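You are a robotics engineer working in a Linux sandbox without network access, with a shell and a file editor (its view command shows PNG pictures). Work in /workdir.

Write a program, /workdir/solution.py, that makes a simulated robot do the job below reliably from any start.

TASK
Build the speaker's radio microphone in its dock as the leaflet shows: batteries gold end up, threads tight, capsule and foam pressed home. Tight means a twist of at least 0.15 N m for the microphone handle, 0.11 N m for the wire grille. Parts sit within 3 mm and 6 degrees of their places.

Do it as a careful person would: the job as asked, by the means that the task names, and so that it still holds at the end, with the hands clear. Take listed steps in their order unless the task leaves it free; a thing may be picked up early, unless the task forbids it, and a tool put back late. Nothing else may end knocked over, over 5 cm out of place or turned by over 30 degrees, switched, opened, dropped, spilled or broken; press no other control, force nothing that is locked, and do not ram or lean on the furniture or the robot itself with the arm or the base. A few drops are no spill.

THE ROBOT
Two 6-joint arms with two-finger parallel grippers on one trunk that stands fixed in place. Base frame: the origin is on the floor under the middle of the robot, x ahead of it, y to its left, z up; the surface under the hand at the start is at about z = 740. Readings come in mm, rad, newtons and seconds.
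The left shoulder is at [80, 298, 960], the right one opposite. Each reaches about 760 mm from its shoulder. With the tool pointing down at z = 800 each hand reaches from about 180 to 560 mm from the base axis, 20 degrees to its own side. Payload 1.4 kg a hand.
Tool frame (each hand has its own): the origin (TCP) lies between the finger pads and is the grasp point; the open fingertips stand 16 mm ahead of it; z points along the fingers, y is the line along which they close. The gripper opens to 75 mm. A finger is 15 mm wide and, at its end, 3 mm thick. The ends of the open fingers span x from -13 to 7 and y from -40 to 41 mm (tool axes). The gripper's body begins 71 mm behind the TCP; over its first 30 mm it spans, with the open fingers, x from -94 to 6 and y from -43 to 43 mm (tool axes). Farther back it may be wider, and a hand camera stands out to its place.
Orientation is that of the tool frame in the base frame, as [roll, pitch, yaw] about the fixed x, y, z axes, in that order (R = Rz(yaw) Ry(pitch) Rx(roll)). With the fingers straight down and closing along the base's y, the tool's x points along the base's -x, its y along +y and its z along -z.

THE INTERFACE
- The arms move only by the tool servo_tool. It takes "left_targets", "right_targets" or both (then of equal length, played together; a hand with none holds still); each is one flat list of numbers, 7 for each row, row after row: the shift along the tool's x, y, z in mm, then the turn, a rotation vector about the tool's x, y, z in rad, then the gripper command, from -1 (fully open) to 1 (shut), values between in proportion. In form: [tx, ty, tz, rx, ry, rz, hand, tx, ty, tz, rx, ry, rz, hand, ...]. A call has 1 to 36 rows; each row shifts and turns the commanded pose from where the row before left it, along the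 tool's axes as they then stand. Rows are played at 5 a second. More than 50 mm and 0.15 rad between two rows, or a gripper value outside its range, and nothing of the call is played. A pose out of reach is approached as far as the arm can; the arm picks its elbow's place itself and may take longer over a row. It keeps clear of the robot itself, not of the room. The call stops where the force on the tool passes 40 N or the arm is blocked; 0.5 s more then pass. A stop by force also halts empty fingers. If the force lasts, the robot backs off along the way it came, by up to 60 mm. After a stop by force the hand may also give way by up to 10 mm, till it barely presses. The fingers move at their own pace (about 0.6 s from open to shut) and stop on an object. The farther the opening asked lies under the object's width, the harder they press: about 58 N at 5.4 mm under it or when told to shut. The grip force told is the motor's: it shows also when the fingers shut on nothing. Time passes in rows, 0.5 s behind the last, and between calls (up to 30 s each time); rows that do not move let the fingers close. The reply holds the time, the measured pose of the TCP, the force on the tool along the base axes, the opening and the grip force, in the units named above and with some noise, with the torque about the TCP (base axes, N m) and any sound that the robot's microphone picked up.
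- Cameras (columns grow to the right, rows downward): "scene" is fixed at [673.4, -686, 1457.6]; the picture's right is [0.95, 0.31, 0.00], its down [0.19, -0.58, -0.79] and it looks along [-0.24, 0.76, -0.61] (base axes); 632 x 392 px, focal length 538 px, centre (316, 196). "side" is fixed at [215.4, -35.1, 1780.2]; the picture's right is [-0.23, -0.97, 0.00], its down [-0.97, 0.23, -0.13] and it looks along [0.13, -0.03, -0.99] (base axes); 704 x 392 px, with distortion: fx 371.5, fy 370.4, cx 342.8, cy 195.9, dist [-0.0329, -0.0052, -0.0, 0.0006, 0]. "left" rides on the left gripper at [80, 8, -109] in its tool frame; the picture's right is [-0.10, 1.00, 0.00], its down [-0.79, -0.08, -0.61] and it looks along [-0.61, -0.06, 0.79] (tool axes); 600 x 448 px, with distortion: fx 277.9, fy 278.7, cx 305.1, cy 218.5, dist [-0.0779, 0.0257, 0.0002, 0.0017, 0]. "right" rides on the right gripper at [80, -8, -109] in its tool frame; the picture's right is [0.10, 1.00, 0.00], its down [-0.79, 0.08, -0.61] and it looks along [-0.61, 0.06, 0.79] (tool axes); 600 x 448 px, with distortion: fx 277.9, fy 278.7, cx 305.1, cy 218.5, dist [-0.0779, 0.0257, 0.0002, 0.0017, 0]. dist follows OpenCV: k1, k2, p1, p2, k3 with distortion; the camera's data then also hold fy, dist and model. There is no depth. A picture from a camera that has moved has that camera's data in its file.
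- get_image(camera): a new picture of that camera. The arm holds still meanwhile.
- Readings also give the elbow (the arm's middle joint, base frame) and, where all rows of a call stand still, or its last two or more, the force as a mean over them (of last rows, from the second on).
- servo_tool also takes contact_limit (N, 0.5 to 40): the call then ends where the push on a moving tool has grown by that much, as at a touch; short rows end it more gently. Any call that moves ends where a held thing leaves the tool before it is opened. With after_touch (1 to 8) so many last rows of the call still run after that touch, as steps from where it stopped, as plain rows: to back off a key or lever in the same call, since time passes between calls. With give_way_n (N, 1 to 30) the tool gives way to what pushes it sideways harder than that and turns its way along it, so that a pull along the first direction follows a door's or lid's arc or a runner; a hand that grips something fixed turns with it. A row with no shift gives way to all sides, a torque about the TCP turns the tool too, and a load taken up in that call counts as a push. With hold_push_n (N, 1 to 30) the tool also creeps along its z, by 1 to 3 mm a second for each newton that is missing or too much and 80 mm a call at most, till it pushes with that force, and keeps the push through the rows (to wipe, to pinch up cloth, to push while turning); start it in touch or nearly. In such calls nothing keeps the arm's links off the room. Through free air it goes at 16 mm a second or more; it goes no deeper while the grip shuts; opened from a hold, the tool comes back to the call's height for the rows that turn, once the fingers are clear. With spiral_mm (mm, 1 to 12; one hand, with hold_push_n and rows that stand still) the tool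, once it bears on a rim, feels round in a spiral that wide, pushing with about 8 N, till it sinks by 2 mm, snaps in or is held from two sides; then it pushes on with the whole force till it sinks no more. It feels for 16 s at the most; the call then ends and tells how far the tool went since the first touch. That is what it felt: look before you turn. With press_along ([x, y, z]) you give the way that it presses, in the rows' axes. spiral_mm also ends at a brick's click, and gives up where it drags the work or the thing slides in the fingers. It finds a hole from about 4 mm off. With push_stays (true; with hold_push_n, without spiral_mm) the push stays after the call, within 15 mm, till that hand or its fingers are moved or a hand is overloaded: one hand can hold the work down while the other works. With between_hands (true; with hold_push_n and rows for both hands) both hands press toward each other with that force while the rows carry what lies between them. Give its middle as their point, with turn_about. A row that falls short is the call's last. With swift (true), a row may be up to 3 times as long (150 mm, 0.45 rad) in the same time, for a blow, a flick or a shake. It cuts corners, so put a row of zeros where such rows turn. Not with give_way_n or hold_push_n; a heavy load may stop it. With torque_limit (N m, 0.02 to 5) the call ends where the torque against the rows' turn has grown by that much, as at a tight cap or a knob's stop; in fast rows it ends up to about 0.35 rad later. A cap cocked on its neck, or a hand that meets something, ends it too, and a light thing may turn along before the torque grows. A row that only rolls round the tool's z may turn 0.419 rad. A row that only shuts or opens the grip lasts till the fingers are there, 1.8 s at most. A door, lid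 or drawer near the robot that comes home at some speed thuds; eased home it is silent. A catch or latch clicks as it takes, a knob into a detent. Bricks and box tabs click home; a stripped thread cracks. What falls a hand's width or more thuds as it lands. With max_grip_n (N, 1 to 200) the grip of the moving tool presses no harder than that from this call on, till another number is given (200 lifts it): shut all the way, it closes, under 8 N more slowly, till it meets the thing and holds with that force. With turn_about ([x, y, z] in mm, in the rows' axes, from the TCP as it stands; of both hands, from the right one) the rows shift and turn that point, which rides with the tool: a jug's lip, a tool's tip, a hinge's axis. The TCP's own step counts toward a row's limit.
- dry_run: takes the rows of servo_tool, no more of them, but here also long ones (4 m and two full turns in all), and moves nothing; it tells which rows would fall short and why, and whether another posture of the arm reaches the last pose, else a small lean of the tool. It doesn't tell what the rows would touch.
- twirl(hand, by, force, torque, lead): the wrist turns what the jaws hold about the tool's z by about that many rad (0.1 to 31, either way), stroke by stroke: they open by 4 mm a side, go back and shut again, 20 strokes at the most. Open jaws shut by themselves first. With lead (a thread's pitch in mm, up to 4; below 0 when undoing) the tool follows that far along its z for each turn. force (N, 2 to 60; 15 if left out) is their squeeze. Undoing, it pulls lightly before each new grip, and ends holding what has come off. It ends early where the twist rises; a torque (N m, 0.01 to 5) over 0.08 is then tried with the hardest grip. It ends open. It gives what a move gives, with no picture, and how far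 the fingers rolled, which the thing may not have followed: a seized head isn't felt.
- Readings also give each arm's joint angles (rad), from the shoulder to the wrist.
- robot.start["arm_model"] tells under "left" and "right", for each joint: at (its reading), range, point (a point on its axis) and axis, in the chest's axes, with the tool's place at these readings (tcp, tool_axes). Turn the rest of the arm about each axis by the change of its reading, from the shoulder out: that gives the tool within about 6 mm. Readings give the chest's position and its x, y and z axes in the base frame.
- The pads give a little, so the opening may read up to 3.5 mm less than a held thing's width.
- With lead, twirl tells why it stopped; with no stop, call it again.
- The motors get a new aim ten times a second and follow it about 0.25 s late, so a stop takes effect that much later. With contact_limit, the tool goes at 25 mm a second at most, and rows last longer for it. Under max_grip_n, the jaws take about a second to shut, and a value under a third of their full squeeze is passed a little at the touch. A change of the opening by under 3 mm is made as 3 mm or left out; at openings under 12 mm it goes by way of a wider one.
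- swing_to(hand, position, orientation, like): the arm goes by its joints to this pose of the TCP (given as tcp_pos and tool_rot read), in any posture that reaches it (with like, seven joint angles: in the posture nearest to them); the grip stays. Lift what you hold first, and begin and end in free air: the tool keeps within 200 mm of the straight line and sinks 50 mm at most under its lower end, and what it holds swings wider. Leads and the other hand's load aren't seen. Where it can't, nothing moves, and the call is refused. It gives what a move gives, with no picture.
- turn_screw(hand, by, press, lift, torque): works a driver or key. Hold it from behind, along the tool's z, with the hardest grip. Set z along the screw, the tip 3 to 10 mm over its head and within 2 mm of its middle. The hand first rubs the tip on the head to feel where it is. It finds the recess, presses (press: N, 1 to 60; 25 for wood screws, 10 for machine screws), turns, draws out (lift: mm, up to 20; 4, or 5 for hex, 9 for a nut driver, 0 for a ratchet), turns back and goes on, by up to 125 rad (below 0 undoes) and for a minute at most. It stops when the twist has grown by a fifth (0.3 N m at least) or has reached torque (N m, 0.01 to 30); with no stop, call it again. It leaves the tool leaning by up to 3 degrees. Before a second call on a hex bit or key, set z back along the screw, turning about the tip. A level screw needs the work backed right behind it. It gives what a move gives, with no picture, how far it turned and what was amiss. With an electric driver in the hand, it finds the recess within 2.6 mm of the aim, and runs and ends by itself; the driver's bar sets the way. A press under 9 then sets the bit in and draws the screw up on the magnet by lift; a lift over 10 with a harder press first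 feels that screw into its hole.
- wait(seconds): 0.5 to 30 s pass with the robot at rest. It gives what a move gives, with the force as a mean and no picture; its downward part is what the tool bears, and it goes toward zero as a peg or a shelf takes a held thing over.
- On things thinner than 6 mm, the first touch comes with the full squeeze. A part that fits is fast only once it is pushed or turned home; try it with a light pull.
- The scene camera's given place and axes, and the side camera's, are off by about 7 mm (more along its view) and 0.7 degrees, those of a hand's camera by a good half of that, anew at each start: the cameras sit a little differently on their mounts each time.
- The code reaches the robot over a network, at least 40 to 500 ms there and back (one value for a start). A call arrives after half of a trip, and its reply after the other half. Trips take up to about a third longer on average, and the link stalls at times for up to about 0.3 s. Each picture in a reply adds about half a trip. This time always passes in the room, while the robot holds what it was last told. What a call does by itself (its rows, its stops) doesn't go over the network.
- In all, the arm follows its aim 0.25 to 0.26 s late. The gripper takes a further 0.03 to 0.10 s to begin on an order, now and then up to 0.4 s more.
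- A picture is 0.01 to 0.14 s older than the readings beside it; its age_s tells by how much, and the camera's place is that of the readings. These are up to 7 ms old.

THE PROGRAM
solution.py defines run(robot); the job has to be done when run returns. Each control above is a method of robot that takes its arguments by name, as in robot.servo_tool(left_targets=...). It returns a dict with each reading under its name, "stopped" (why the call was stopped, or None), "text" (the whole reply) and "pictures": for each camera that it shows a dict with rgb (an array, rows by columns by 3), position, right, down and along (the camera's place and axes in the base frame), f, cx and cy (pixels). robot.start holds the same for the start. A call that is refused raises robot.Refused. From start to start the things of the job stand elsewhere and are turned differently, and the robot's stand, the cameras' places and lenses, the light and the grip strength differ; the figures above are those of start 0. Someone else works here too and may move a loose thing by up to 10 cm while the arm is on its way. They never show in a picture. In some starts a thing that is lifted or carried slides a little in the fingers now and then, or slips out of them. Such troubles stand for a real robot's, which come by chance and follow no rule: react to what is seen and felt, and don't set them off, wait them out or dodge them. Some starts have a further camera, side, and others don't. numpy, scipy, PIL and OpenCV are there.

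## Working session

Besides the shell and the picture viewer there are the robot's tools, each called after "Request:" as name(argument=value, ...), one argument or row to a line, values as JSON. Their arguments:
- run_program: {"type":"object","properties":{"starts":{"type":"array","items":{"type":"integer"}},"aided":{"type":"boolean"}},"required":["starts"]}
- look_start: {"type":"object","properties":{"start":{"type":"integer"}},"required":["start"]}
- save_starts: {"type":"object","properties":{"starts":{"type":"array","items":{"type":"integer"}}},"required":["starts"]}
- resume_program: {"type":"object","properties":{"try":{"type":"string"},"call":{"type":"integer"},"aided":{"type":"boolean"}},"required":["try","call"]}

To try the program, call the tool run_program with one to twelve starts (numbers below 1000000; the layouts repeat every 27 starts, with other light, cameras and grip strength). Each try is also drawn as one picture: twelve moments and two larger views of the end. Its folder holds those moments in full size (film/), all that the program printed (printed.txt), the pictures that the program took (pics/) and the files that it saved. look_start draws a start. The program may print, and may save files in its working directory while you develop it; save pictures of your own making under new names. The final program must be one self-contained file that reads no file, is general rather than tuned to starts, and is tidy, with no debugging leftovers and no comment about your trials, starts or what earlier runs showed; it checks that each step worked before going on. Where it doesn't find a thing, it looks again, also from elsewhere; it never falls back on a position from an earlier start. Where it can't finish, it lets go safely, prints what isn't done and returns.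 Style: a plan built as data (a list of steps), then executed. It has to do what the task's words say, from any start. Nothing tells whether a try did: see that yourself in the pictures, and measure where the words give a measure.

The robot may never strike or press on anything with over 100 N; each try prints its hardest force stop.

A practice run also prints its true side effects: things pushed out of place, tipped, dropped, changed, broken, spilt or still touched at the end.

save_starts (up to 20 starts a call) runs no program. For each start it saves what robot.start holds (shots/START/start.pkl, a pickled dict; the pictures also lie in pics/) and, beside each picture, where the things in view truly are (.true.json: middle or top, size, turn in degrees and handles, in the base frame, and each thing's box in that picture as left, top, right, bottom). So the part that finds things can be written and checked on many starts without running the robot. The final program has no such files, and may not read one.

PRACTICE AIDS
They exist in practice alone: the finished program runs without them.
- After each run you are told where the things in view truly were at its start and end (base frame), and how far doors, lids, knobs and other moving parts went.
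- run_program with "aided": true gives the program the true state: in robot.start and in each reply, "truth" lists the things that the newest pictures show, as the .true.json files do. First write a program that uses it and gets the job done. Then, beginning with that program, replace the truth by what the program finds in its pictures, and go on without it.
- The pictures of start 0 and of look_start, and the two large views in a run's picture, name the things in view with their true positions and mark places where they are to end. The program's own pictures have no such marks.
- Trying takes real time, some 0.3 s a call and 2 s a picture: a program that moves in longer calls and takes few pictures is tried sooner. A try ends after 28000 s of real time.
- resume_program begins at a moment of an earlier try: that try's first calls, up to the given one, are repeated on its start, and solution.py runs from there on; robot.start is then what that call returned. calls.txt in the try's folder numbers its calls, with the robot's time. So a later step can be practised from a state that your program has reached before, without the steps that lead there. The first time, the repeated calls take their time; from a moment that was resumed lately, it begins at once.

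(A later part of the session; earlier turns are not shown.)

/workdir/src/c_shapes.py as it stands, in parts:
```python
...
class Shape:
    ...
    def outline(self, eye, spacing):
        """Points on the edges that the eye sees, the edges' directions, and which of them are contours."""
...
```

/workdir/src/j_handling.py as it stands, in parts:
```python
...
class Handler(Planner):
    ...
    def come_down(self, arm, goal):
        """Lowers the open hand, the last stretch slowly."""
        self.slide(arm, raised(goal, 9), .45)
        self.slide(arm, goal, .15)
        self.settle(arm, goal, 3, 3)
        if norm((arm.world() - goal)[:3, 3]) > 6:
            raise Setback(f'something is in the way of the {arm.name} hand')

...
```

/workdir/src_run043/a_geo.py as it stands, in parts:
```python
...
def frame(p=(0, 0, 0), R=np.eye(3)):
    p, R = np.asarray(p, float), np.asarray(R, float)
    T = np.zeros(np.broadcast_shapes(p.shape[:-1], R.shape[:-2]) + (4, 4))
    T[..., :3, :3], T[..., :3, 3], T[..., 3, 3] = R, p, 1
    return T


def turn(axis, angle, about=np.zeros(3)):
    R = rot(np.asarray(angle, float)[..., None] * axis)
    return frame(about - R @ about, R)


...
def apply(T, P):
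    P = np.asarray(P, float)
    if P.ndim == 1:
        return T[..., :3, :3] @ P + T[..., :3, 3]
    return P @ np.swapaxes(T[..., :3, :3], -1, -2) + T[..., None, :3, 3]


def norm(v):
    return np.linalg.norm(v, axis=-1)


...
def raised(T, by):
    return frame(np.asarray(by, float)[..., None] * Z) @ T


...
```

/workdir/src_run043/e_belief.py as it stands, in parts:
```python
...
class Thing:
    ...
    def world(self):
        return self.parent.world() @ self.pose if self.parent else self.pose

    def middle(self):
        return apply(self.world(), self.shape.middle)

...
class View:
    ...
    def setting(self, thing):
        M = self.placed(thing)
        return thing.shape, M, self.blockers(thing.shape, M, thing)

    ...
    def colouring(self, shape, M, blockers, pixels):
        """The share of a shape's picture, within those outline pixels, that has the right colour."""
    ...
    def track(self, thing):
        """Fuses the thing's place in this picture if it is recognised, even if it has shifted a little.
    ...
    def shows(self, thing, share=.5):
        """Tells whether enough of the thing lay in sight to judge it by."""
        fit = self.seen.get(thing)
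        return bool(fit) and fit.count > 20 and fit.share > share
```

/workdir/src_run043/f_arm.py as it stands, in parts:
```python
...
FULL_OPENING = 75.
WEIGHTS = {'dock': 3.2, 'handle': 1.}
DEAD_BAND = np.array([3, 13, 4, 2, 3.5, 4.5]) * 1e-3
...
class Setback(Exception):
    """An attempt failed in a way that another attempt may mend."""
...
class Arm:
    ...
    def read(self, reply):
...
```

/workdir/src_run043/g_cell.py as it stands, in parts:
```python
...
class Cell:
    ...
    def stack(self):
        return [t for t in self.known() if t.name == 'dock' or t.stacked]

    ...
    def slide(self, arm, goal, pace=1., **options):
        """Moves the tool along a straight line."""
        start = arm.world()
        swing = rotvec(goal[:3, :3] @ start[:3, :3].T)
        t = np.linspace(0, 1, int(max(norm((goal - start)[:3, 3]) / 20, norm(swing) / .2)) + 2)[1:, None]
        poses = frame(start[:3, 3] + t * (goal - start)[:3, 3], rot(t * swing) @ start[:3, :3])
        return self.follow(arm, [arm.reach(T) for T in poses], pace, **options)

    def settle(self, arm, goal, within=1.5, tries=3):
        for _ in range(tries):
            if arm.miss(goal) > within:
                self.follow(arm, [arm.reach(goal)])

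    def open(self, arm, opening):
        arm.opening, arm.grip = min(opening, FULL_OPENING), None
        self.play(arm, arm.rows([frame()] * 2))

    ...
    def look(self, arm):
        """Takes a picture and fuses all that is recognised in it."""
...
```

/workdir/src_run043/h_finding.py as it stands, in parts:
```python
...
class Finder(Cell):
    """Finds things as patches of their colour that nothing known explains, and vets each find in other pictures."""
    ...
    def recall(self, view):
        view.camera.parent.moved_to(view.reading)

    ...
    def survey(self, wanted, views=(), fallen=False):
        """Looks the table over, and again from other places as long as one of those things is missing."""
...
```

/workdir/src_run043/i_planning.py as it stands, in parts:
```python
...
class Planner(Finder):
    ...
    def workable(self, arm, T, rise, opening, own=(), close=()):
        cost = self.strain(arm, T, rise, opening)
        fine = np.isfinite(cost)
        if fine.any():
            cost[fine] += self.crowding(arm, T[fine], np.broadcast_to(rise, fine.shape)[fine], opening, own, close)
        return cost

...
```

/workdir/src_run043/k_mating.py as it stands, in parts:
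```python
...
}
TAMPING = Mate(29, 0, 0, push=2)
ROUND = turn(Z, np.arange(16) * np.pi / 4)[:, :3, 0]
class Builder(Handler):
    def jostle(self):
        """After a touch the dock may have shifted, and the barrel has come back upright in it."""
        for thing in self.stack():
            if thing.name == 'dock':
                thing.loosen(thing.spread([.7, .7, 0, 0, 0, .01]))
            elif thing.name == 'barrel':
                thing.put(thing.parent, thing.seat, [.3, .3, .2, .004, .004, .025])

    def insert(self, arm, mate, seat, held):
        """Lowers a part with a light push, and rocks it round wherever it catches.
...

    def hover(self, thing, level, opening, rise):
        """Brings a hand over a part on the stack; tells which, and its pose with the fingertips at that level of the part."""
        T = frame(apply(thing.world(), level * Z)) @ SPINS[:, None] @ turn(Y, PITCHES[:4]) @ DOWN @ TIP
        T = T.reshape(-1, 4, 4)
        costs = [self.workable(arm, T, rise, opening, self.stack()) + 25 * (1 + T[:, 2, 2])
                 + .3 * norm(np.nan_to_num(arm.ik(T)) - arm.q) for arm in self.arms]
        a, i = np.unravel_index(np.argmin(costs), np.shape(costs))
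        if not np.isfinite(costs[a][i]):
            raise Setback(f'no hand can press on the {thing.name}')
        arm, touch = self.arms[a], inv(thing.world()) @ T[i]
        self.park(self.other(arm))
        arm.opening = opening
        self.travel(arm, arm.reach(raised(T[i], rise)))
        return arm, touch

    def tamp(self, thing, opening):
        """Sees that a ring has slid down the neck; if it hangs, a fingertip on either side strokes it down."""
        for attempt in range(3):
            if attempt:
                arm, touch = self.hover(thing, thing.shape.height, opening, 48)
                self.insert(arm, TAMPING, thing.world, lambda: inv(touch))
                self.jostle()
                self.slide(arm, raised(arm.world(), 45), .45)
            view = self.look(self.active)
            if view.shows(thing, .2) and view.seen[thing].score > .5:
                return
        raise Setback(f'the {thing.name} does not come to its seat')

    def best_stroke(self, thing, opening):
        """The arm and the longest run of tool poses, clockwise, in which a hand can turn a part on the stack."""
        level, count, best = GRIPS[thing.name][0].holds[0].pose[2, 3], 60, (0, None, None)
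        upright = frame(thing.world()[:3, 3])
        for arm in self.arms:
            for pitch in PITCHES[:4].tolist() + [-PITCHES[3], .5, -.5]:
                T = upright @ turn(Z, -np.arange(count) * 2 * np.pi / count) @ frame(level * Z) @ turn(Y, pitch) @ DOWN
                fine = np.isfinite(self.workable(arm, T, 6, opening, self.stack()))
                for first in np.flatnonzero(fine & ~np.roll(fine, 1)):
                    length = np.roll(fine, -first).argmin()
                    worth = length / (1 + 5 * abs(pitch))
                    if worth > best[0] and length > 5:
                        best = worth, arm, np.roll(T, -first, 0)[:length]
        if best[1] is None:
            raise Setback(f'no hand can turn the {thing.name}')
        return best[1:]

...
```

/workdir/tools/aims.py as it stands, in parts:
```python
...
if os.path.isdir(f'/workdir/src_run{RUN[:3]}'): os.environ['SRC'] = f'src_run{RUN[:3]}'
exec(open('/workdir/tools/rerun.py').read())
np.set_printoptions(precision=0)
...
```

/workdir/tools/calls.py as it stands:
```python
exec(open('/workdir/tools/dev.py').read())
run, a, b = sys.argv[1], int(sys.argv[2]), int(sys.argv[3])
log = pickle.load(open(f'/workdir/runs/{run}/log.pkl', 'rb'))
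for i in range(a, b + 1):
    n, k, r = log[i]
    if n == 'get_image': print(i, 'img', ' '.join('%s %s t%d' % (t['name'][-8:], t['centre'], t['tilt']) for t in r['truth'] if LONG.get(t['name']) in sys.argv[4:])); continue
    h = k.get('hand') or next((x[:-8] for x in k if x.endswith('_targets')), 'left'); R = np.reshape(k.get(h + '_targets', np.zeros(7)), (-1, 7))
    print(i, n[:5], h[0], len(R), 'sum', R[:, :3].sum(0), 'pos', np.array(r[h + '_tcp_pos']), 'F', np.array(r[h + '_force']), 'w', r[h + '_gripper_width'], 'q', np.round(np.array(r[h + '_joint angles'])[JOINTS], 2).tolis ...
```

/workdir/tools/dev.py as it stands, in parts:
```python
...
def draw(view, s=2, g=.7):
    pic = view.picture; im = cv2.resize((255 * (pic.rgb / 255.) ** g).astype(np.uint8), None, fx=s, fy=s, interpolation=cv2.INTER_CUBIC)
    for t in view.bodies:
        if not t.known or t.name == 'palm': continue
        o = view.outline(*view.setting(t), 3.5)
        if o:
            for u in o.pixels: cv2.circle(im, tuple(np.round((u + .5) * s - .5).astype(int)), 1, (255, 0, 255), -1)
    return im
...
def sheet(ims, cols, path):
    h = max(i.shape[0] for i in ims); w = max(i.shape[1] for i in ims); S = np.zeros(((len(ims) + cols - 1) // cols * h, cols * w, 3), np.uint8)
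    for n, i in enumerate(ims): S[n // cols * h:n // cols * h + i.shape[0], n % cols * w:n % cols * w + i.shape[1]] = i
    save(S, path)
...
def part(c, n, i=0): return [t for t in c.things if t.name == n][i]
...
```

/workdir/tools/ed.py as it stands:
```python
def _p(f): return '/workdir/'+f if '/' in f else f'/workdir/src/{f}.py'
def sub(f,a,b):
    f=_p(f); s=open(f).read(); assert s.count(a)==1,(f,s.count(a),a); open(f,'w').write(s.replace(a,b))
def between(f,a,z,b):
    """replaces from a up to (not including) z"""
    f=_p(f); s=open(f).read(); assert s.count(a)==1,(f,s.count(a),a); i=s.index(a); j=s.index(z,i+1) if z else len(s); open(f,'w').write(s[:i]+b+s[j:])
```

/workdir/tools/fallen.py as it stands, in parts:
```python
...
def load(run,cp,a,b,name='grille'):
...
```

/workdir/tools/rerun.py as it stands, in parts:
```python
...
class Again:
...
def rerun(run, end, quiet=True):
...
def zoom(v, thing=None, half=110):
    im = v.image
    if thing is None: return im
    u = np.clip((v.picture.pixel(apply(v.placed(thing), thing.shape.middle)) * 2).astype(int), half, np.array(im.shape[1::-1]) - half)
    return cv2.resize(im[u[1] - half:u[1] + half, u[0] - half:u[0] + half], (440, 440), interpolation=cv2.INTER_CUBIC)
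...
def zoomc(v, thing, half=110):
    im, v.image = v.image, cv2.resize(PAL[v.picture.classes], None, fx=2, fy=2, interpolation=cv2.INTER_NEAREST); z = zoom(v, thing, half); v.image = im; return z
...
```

Request:
run_program(
  starts=[27],
  aided=true,
)

```text
start 27: the program ran to its end; ended at 104 s after 77 calls; force stops 0; side effects: none; picture: runs/044_start27/film.png
truly, at the start (base frame, mm): microphone dock middle [540.0, 181.0, 755.0], turned -76.0 degrees; battery barrel middle [540.0, 29.0, 778.0], turned 96.0 degrees; slim battery middle [343.0, -102.0, 765.0], turned -70.0 degrees; slim battery middle [450.0, 1.0, 765.0], turned -135.0 degrees; six-sided ring middle [479.0, 61.0, 744.0], turned -8.0 degrees; channel ring middle [532.0, -68.0, 744.0], turned -72.0 degrees; microphone handle middle [303.0, 207.0, 760.0], turned -19.0 degrees; microphone capsule middle [517.0, -128.0, 751.0], turned -98.0 degrees; wire grille middle [310.0, 60.0, 766.0], turned -78.0 degrees; foam windscreen middle [322.0, -190.0, 763.0], turned -180.0 degrees; capsule holder middle [398.0, -72.0, 748.0], turned -90.0 degrees; cell holder middle [398.0, 213.0, 753.0], turned -90.0 degrees; pizza box inner wall middle [426.0, 468.0, 741.0], turned to 0.0 degrees (shut 90.0, open 0.0); pizza box wall top middle [426.0, 496.0, 741.0], turned to -0.0 degrees (shut 90.0, open 0.0); pizza box left front ear middle [315.0, 524.0, 741.0], turned to -0.0 degrees (shut 90.0, open 0.0); pizza box front wall middle [426.0, 524.0, 741.0], turned to -0.0 degrees (shut 90.0, open 0.0)
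truly, at the end (base frame, mm): microphone dock middle [540.0, 181.0, 755.0], turned -76.0 degrees; battery barrel middle [540.0, 29.0, 778.0], turned 96.0 degrees; slim battery middle [343.0, -102.0, 765.0], turned -70.0 degrees; slim battery middle [450.0, 1.0, 765.0], turned -135.0 degrees; six-sided ring middle [479.0, 61.0, 744.0], turned -8.0 degrees; channel ring middle [532.0, -68.0, 744.0], turned -72.0 degrees; microphone handle middle [303.0, 207.0, 760.0], turned -19.0 degrees; microphone capsule middle [517.0, -128.0, 751.0], turned -98.0 degrees; wire grille middle [310.0, 60.0, 766.0], turned -78.0 degrees; foam windscreen middle [322.0, -190.0, 763.0], turned -180.0 degrees; cell holder middle [398.0, 213.0, 753.0], turned -90.0 degrees; pizza box inner wall middle [426.0, 468.0, 741.0], turned to 0.0 degrees (shut 90.0, open 0.0); folded blue t-shirt middle [389.0, -437.0, 769.0], turned -89.0 degrees; folded blue t-shirt middle [385.0, -435.0, 749.0], turned -91.0 degrees; pizza box wall top middle [426.0, 496.0, 741.0], turned to -0.0 degrees (shut 90.0, open 0.0); capsule holder middle [398.0, -72.0, 748.0], turned -90.0 degrees
truly, parts that move: pizza box inner wall turns from 90 (shut) to 0 (open) degrees: 0 at the start, 0 to 0 on the way, 0 at the end; pizza box wall top turns from 90 (shut) to 0 (open) degrees: -0 at the start, -0 to -0 on the way, -0 at the end; pizza box left front ear turns from 90 (shut) to 0 (open) degrees: -0 at the start, -0 to -0 on the way, -0 at the end; pizza box front wall turns from 90 (shut) to 0 (open) degrees: -0 at the start, -0 to -0 on the way, -0 at the end
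```

```bash
cd /workdir && cat runs/044*/out.txt
```

```text
q2 0.85 dz -40 t [0.9, 1.8, 2.7, 3.7] left [-0. -0.  0.  0.  0.] z [0.1, 0.1, 0.0, 0.0, 0.0]
q2 0.63 dz 0 t [0.9, 1.8, 2.7, 3.7] left [-1. -1.  0.  0.  0.] z [0.0, 0.0, 0.0, 0.0, 0.0]
q2 0.66 dz -8 t [0.9, 1.8, 2.7, 3.7] left [-4. -4. -1. -1.  0.] z [0.4, 0.3, 0.2, 0.1, 0.0]
q2 0.96 dz -40 t [0.9, 1.8, 2.7, 3.7] left [2. 0. 0. 0. 0.] z [-0.4, -0.1, 0.0, 0.0, 0.0]
q2 0.81 dz 0 t [0.9, 1.8, 2.8, 3.7] left [0. 0. 0. 0. 0.] z [-0.1, -0.1, 0.0, 0.0, 0.0]
q2 0.87 dz -8 t [0.9, 1.9, 2.8, 3.7] left [0. 0. 0. 0. 0.] z [0.0, 0.0, 0.0, 0.0, 0.0]
q2 1.16 dz -40 t [0.9, 1.8, 2.8, 3.7] left [-2. -2.  1.  1.  0.] z [-0.1, -0.2, -0.2, -0.1, 0.0]
q2 1.05 dz 0 t [0.9, 1.8, 2.8, 3.7] left [-1.  0.  1. -1.  0.] z [0.4, 0.3, 0.2, 0.1, 0.0]
q2 1.07 dz -8 t [0.9, 1.8, 2.7, 3.7] left [-0. -1. -1. -1.  0.] z [0.1, 0.0, 0.0, 0.0, 0.0]
q2 1.51 dz -40 t [0.9, 1.8, 2.7, 3.6] left [2. 1. 1. 0. 0.] z [-0.1, -0.1, -0.1, 0.0, 0.0]
q2 1.40 dz 0 t [1.0, 1.9, 2.8, 3.7] left [ 1.  2.  2. -0.  0.] z [0.4, 0.3, 0.2, 0.1, 0.0]
q2 1.43 dz -8 t [0.9, 1.8, 2.7, 3.6] left [5. 2. 2. 0. 0.] z [-1.1, -0.6, -0.6, -0.1, 0.0]
```

```bash
cd /workdir && cat > /tmp/e6.py <<'EOF'
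exec(open('tools/ed.py').read())
sub('f_arm', "WEIGHTS = {'dock': 3.2, 'handle': 1.}", "WEIGHTS = {'dock': 8.9, 'handle': 1.2}")
sub('j_handling', """        self.settle(arm, goal, 3, 3)
        if norm""", """        self.settle(arm, goal, 3, 3)
        self.settle(arm, goal, 5, 2)
        if norm""")
EOF
python3 /tmp/e6.py; grep -v checkpoint runs/043_start31/out.txt | cut -c1-190 | sed -n '1,2p;22,52p'; echo; grep -v checkpoint runs/043_start32/out.txt | cut -c1-190 | grep -A32 -m1 "STEP six"
```

```text
  [26] survey: 12 views, missing ['cell holder']
STEP dock
  [70] l w33.0 battery:0.56/87/1.0 est [289.1  29.  765. ] t0.0 y0 | [311.0, 23.0, 765.0] t0 y101.0 z[740.0, 790.0]
  [73] l w33.0 battery:0.57/109/1.0 est [289.2  29.  764.9] t0.1 y0 | [311.0, 23.0, 765.0] t0 y101.0 z[740.0, 790.0]
  [76] l w13.2 battery:0.64/75/0.7 est [288.4  30.1 803. ] t0.7 y0 | [310.0, 24.0, 803.0] t1 y101.0 z[778.0, 828.0]
  [78] l w13.2 battery:0.71/75/0.7 dock:0.56/366/0.8 est [326.  359.2 870.3] t0.2 y91 | [352.0, 352.0, 871.0] t0 y-168.0 z[846.0, 896.0]
  insert battery tip [ 0.1 -0.2 26.6] slant 1
  [83] l w13.2 battery:0.66/74/0.7 dock:0.52/362/0.8 est [323.  356.6 856. ] t0.2 y91 | [349.0, 349.0, 857.0] t0 y-168.0 z[831.0, 882.0]
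  inserted after 9 calls at [ 0.2  0.4 16.6]
  [91] l w21.3 battery:0.50/41/0.5 est [322.9 354.3 813.1] t0.3 y90 | [349.0, 348.0, 813.0] t0 y-173.0 z[788.0, 839.0]
STEP battery
  pick battery left cost 21.3 opening 33 direct False
  [96] l w33.3 battery:0.19/121/1.0 est [523.3 600.3 746.7] t90.0 y-6 | [349.0, 348.0, 813.0] t0 y-173.0 z[788.0, 839.0]
Setback: the battery is not where it should be.
  [97] review at [array([523.3, 600.3, 746.7])]
  [172] survey: 27 views, missing []
STEP battery
  pick battery left cost 1.2 opening 33 direct True
  [175] l w35.0 battery:0.65/83/1.0 est [214.4 349.6 765. ] t0.1 y-0 | [241.0, 347.0, 765.0] t0 y112.0 z[740.0, 790.0]
  [178] l w35.0 battery:0.69/104/1.0 est [214.3 349.8 764.9] t0.1 y-0 | [241.0, 347.0, 765.0] t0 y112.0 z[740.0, 790.0]
  [181] l w13.2 battery:0.61/69/0.7 est [216.4 350.2 805.7] t1.5 y-0 | [243.0, 347.0, 806.0] t1 y112.0 z[781.0, 831.0]
  [184] l w13.2 battery:0.69/72/0.7 dock:0.62/352/0.7 est [322.4 367.5 868.6] t0.3 y120 | [349.0, 363.0, 869.0] t0 y-128.0 z[844.0, 894.0]
  insert battery tip [-1.6  1.8 27.2] slant 8
  [189] l w13.2 battery:0.64/66/0.6 dock:0.59/369/0.8 est [324.3 368.1 856.4] t0.5 y120 | [350.0, 364.0, 857.0] t1 y-128.0 z[831.0, 882.0]
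  inserted after 10 calls at [-0.4  1.7 18.9]
  [198] l w21.3 battery:0.57/39/0.5 est [323.1 368.5 813. ] t0.0 y121 | [350.0, 365.0, 813.0] t0 y-131.0 z[788.0, 839.0]
STEP handle
  pick handle left cost 4.3 opening 58 direct True
  [200] l w58.2 handle:0.57/259/1.0 est [460.5 287.1 759.1] t89.7 y174 | [485.0, 281.0, 760.0] t89 y-6.0 z[739.0, 780.0]
  [203] l w58.2 handle:0.41/268/1.0 est [460.5 287.1 759.1] t89.7 y174 | [485.0, 281.0, 760.0] t89 y-6.0 z[739.0, 780.0]
  [206] l w38.6 handle:0.55/267/1.0 est [460.1 287.7 807.6] t88.7 y179 | [484.0, 281.0, 807.0] t89 y-13.0 z[786.0, 827.0]
  [212] l w38.6 handle:0.45/267/1.0 dock:0.24/160/0.4 est [321.4 359.6 907.2] t0.8 y92 | [348.0, 355.0, 908.0] t1 y-89.0 z[855.0, 961.0]
Setback: the dock is not where it should be.

STEP six-sided ring
  pick six-sided ring left cost 4.7 opening 28 direct True
  [201] l w27.9 six-sid:0.87/206/1.0 est [555.5 186.5 743.9] t0.1 y18 | [545.0, 180.0, 744.0] t0 y138.0 z[740.0, 749.0]
  [205] l w27.9 six-sid:0.82/205/0.9 est [555.6 186.6 743.9] t0.1 y18 | [545.0, 180.0, 744.0] t0 y138.0 z[740.0, 749.0]
  [212] l w7.4 six-sid:0.86/192/0.8 est [554.8 187.5 782.4] t0.7 y24 | [543.0, 181.0, 784.0] t0 y144.0 z[779.0, 789.0]
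  [215] l w7.4 six-sid:0.85/194/0.8 dock:0.73/246/0.6 est [339.9 -88.7 944.9] t0.4 y-31 | [326.0, -93.0, 946.0] t0 y89.0 z[941.0, 950.0]
  insert six-sided ring tip [-11.3 -14.9   5.3] slant 15
  [218] l w7.4 six-sid:0.88/194/0.8 dock:0.75/257/0.6 est [340.8 -89.6 929.9] t0.4 y-31 | [327.0, -94.0, 931.0] t0 y90.0 z[926.0, 935.0]
  [221] l w7.4 six-sid:0.88/195/0.8 dock:0.74/257/0.6 est [342.7 -89.1 929.3] t0.6 y-30 | [329.0, -94.0, 930.0] t0 y90.0 z[925.0, 934.0]
  inserted after 9 calls at [-0.2 -0.5 22.6]
  insert None tip [0.4 0.4 8.1] slant 0
  [232] r w35.1 dock:0.67/281/0.7 est [341.6 -89.3 755.1] t0.2 y105 | [330.0, -94.0, 755.0] t0 y104.0 z[740.0, 770.0]
  [235] r w35.1 dock:0.63/280/0.7 est [341.4 -89.3 755.1] t0.2 y105 | [330.0, -94.0, 755.0] t0 y104.0 z[740.0, 770.0]
  [237] r w35.1 dock:0.63/282/0.7 est [341.4 -89.3 755.1] t0.3 y105 | [330.0, -94.0, 755.0] t0 y104.0 z[740.0, 770.0]
  [246] r w35.1 dock:0.67/280/0.7 est [341.4 -89.2 755.1] t0.3 y105 | [330.0, -94.0, 755.0] t0 y104.0 z[740.0, 770.0]
  [255] r w35.1 dock:0.66/284/0.7 est [341.4 -89.1 755.1] t0.3 y105 | [330.0, -94.0, 755.0] t0 y104.0 z[740.0, 770.0]
  [261] r w35.1 dock:0.69/282/0.7 est [341.4 -89.2 755.1] t0.3 y105 | [330.0, -94.0, 755.0] t0 y104.0 z[740.0, 770.0]
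  inserted after T35 calls at [ 0.8 -1.4 22.2]
Setback: the part does not go in.
  [266] review at [array([343. , -88.7, 900.2])]
  [397] survey: 38 views, missing ['six-sided ring']
STEP six-sided ring
  insert None tip [0.4 0.2 8.1] slant 1
  [402] r w35.0 dock:0.73/277/0.7 est [341.3 -89.2 755. ] t0.3 y105 | [330.0, -94.0, 755.0] t0 y104.0 z[740.0, 770.0]
  [415] r w35.0 dock:0.73/280/0.7 est [341.2 -89.1 755. ] t0.3 y105 | [330.0, -94.0, 755.0] t0 y104.0 z[740.0, 770.0]
  [424] r w35.0 dock:0.69/280/0.7 est [341.3 -89.2 755. ] t0.3 y105 | [330.0, -94.0, 755.0] t0 y104.0 z[740.0, 770.0]
  inserted after T29 calls at [ 0.6 -0.  -1.4]
STEP channel ring
  pick channel ring right cost 6.6 opening 60 direct True
  [433] r w60.0 channel:0.76/182/1.0 est [ 613.7 -124.7  743.9] t0.1 y-0 | [601.0, -130.0, 744.0] t0 y60.0 z[740.0, 749.0]
  [437] r w60.0 channel:0.72/230/1.0 est [ 613.8 -124.7  743.8] t0.2 y-0 | [601.0, -130.0, 744.0] t0 y60.0 z[740.0, 749.0]
  [440] r w38.4 channel:0.81/209/0.9 est [ 615.2 -123.6  784. ] t0.7 y0 | [603.0, -129.0, 785.0] t0 y60.0 z[780.0, 789.0]
  [446] r w38.4 channel:0.79/209/0.9 dock:0.87/145/0.4 est [344.  -88.6 944.6] t0.8 y165 | [332.0, -94.0, 944.0] t1 y-136.0 z[939.0, 949.0]
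```

```bash
cd /workdir && rm -f view/a.png && python3 tools/calls.py 043_start32 221 268 "six-sided ring" | grep img | cut -c1-80 | awk 'NR<12' ; python3 tools/calls.py 043_start32 398 431 "six-sided ring" | grep img | cut -c1-80; python3 tools/peek.py "043_start32,six-sided ring,220,237,5" "043_start32,six-sided ring,260,275,5"
```

```text
221 img ded ring [329.0, -94.0, 930.0] t0
228 img ded ring [328.0, -95.0, 918.0] t24
232 img ded ring [328.0, -95.0, 918.0] t24
235 img ded ring [328.0, -95.0, 918.0] t24
237 img ded ring [328.0, -95.0, 918.0] t24
246 img ded ring [328.0, -95.0, 917.0] t25
255 img ded ring [327.0, -94.0, 917.0] t25
261 img ded ring [327.0, -95.0, 917.0] t25
268 img ded ring [327.0, -94.0, 917.0] t25
398 img ded ring [327.0, -94.0, 917.0] t25
402 img ded ring [327.0, -94.0, 917.0] t25
415 img ded ring [329.0, -94.0, 917.0] t19
424 img ded ring [329.0, -94.0, 917.0] t18
431 img ded ring [330.0, -94.0, 897.0] t0
```

View /workdir/view/a.png

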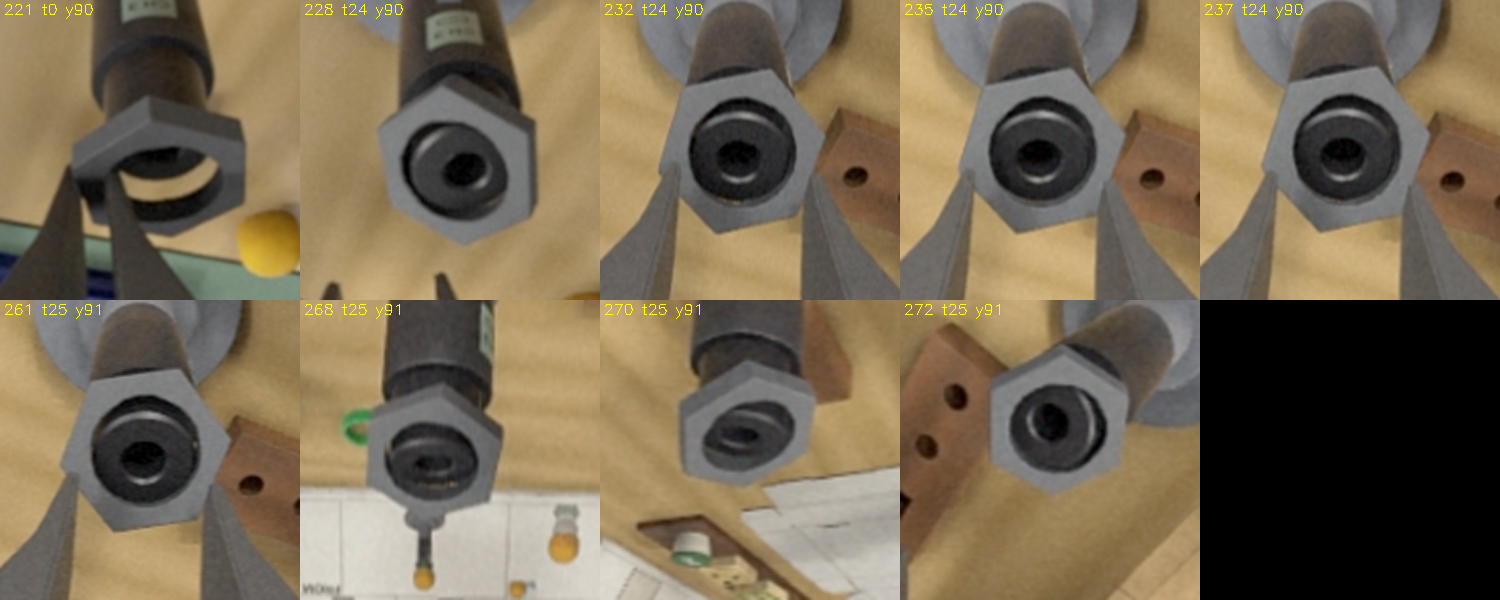

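```bash
cd /workdir && rm -f view/a.png && cat > /tmp/e7.py <<'EOF'
exec(open('tools/ed.py').read())
sub('k_mating', "TAMPING = Mate(29, 0, 0, push=2)", "TAMPING = Mate(29, 0, 0, True, push=2)")
between('k_mating', "    def hover(self", "        a, i = np.unravel", '''    def hover(self, thing, level, opening, rise, shunned=()):
        """Brings a hand over a part on the stack, its fingers parted along none of the `shunned` lines.

        Tells which hand, and its pose on the part with the fingertips at that level.
        """
        T = frame(apply(thing.world(), level * Z)) @ SPINS[:, None] @ turn(Y, PITCHES[:4]) @ DOWN @ TIP
        T = T.reshape(-1, 4, 4)
        cost = 25 * (1 + T[:, 2, 2]) + sum(8 * (T[:, :3, 1] @ line) ** 4 for line in shunned)
        costs = [cost + self.workable(arm, T, rise, opening, self.stack())
                 + .3 * norm(np.nan_to_num(arm.ik(T)) - arm.q) for arm in self.arms]
''')
between('k_mating', "    def tamp(self", "    def best_stroke", '''    def tamp(self, thing, opening):
        """Sees that a ring has slid down the neck; if it hangs, fingertips stroke it down, on other sides each time."""
        lines = []
        for attempt in range(4):
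            if attempt:
                arm, touch = self.hover(thing, thing.shape.height, opening, 48, lines)
                lines.append(arm.world()[:3, 1])
                self.insert(arm, TAMPING, thing.world, lambda: inv(touch))
                self.jostle()
                self.slide(arm, raised(thing.world() @ touch, 48), .45)
            view = self.look(self.active)
            if view.shows(thing, .2) and view.seen[thing].score > .5:
                return
        raise Setback(f'the {thing.name} does not come to its seat')

''')
EOF
python3 /tmp/e7.py; cat tools/det.py | head -30; cat > /tmp/v6.py <<'EOF'
exec(open('/workdir/tools/rerun.py').read())
PAL = np.array([(0, 0, 0), (120, 100, 70), (200, 200, 220), (255, 255, 0), (0, 200, 0), (150, 50, 0),(0,0,0)], np.uint8)
log = pickle.load(open('/workdir/runs/043_start31/log.pkl', 'rb')); R = Again(log, 0, 27); c = Job(R)
vet = Finder.vet
def spy(s, thing, sg, views, *a):
    vet(s, thing, sg, views, *a); print('vet', thing.name, '%.2f' % sg.score, views.index(sg.view), sg.pixel, thing.known and thing.middle(), [round(v.seen[thing].score, 2) for v in views if v.shows(thing)])
Finder.vet = spy
views = c.survey(c.parts); ims = []
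for i in (0, 1, 2, 5):
    c.recall(views[i]); ims.append(draw(views[i], 1.4))
sheet(ims, 2, 'view/a.png')
EOF
python3 /tmp/v6.py
```

```text
# offline detection on the survey part of logs
exec(open('/workdir/tools/dev.py').read())
def survey_views(path):
    R=Replay(path+'/log.pkl'); c=Finder(R); views=[]; truth=[]
    for i,(n,k,r) in enumerate(R.log[1:],1):
        truth+=r.get('truth') or []
        if n=='get_image':
            R.i=i-1; a=c.arms[k['camera']=='right']
            if i+1<len(R.log) and R.log[i+1][0]=='wait': continue
            a.has_crept=lambda d:False; views.append(c.look(a))
            if len(views)==12: break
        else:
            c.reply=r
            for a in c.arms: a.read(r)
    return c,views,truth
if __name__=='__main__':
  for path in sys.argv[1:]:
    c,views,truth=survey_views(path); t0=time.process_time(); log=[]
    vet=c.vet
    def spy(thing,s,views):
        vet(thing,s,views); log.append('%s%.2f%s'%(thing.name[:3] if 'hold' not in thing.name else 'H'+thing.name[:2],s.score,'' if thing.pose is not None else '!'))
    c.vet=spy
    c.hunt(views); log.append('|'); c.hunt(views); c.measure_field(views); bad=[]; errs=[]
    for t in c.things:
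        if t.pose is None: bad.append(t.name+' missing'); continue
        T=min((tpose(x) for x in truth if LONG.get(x['name'])==t.name),key=lambda T:norm(apply(T,t.shape.middle)-t.middle()))
        e=t.middle()-apply(T,t.shape.middle); errs.append(e); D=inv(T)@t.world(); tilt=np.degrees(np.arccos(min(D[2,2],1))); f=t.shape.folds
        yaw=f and (np.degrees(np.arctan2(D[1,0],D[0,0]))+180/f)%(360/f)-180/f
        if norm(e-np.median(errs,0))>4 or tilt>4 or abs(yaw)>4: bad.append('%s %s t%.0f y%.0f'%(t.name,e,tilt,yaw))
    h=c.things[-2].pose[:2,3] if c.things[-2].pose is not None else 0
vet grille 0.92 11 [336.4 287.5] [ 536.  -164.1  766. ] [np.float64(0.57), np.float64(0.62), np.float64(0.64), np.float64(0.7), np.float64(0.75), np.float64(0.88), np.float64(0.83), np.float64(0.85), np.float64(0.91), np.float64(0.95)]
vet capsule 0.89 8 [437.   45.6] [379.  -53.9 751.3] [np.float64(0.49), np.float64(0.62), np.float64(0.42), np.float64(0.28), np.float64(0.52), np.float64(0.54), np.float64(0.46), np.float64(0.46), np.float64(0.52)]
vet foam 0.86 10 [363.9  86.5] [205.9  -9.1 764. ] [np.float64(0.65), np.float64(0.73), np.float64(0.62), np.float64(0.86), np.float64(0.84)]
vet battery 0.84 10 [306.5 166.1] [300.6  33.9 765. ] [np.float64(0.47), np.float64(0.53), np.float64(0.32), np.float64(0.47), np.float64(0.49), np.float64(0.51), np.float64(0.5), np.float64(0.56)]
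vet six-sided ring 0.84 10 [351.1 186. ] [271.   97.6 744.1] [np.float64(0.76), np.float64(0.69), np.float64(0.67), np.float64(0.82), np.float64(0.82)]
vet channel ring 0.83 5 [306.9  42.1] [202.5 181.  743.8] [np.float64(0.59), np.float64(0.82), np.float64(0.81)]
vet dock 0.77 6 [558.6 213.6] [431.3 117.9 754.8] [np.float64(0.64), np.float64(0.6), np.float64(0.66), np.float64(0.63), np.float64(0.75), np.float64(0.76), np.float64(0.75), np.float64(0.72), np.float64(0.71), np.float64(0.71)]
vet barrel 0.77 10 [349.5 294.7] [358.4 259.5 778.4] [np.float64(0.16), np.float64(0.31), np.float64(0.44), np.float64(0.38), np.float64(0.51)]
vet capsule holder 0.74 2 [41.4 88.7] [287.9 -61.  747.8] [np.float64(0.74), np.float64(0.55), np.float64(0.66), np.float64(0.7), np.float64(0.71), np.float64(0.68)]
vet handle 0.74 8 [465.9 199.8] [470.4 294.8 759.1] [np.float64(0.41), np.float64(0.36), np.float64(0.41), np.float64(0.48), np.float64(0.41), np.float64(0.48)]
vet battery 0.64 5 [458.5  99.2] False [np.float64(0.09), np.float64(0.44)]
vet battery 0.52 9 [580.8 217.4] [529.  610.  746.7] [np.float64(0.12), np.float64(0.13), np.float64(0.55), np.float64(0.42)]
vet cell holder 0.42 8 [489.8 238. ] False [np.float64(0.23), np.float64(0.24), np.float64(0.32)]
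vet cell holder 0.45 10 [380.9 253.1] False [np.float64(0.45), np.float64(0.49), np.float64(0.71)]
```

View /workdir/view/a.png

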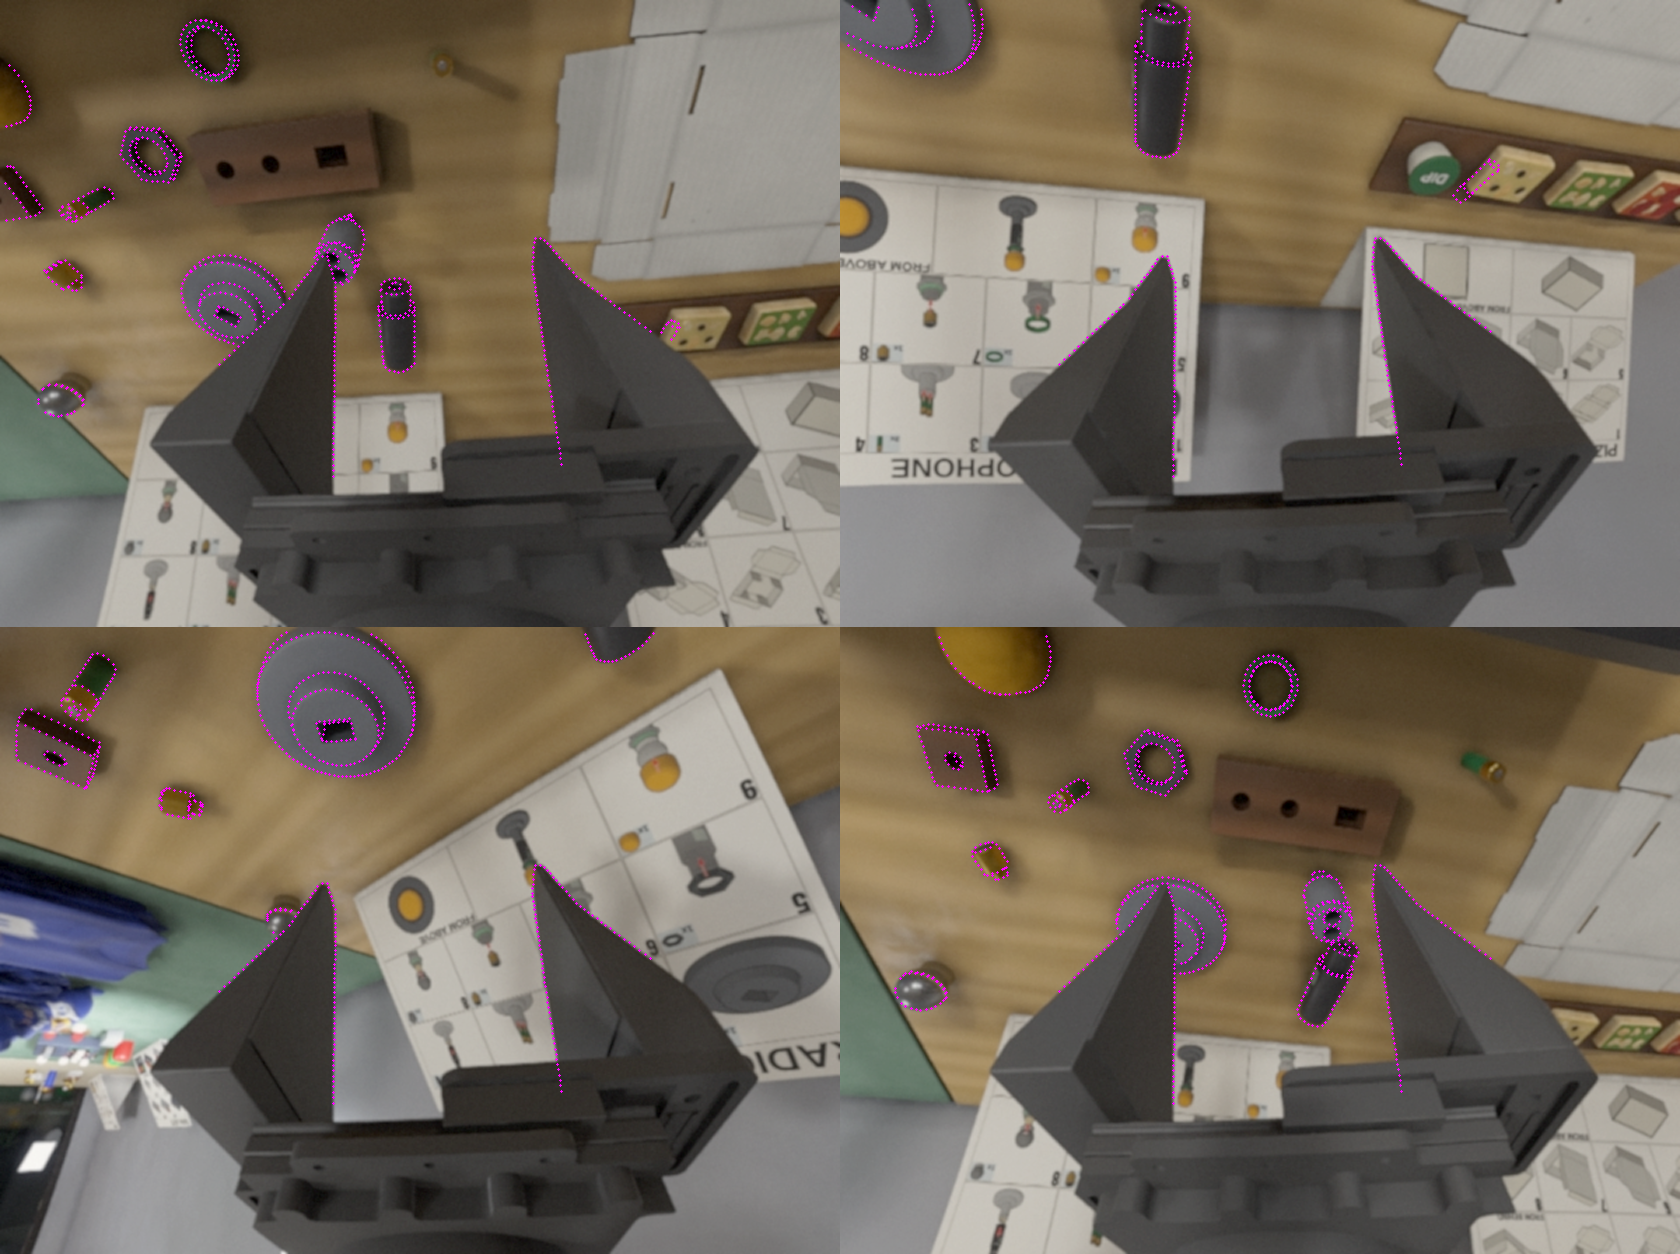

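```bash
cd /workdir && rm -f view/a.png && cat > /tmp/v7.py <<'EOF'
exec(open('/workdir/tools/rerun.py').read())
PAL = np.array([(0, 0, 0), (120, 100, 70), (200, 200, 220), (255, 255, 0), (0, 200, 0), (150, 50, 0),(0,0,0)], np.uint8)
log = pickle.load(open('/workdir/runs/043_start31/log.pkl', 'rb')); R = Again(log, 0, 27); c = Job(R)
views = c.survey(c.parts); ims = []; cls = []
off = part(c, 'channel ring').middle() - [214, 172, 744]; off[2] = 0
for t, T in ((part(c, 'battery', 1), frame([241, 347, 740] + off)), (part(c, 'cell holder'), frame([298, 213, 740] + off) @ turn(Z, np.pi / 2))):
    t.lay(T, 4, .03)
    for i, v in enumerate(views):
        c.recall(v); v.track(t)
        if v.shows(t):
            shape, M, b = v.setting(t); o = v.outline(shape, M, b); print(t.name, i, '%.2f n%d colour %.2f' % (v.seen[t].score, v.seen[t].count, v.colouring(shape, M, b, o.pixels)))
            v.image = draw(v); h = 50 if t.name == 'battery' else 190; ims.append(cv2.resize(zoom(v, t, h), (220, 220))); cls.append(cv2.resize(zoomc(v, t, h), (220, 220)))
sheet(ims[:8] + cls[:8], min(8, len(ims)), 'view/a.png')
EOF
python3 /tmp/v7.py
```

```text
battery 0 0.41 n44 colour 0.38
battery 5 0.64 n55 colour 0.91
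cell holder 0 0.44 n214 colour 0.90
cell holder 5 0.50 n189 colour 0.96
cell holder 8 0.69 n97 colour 0.99
```

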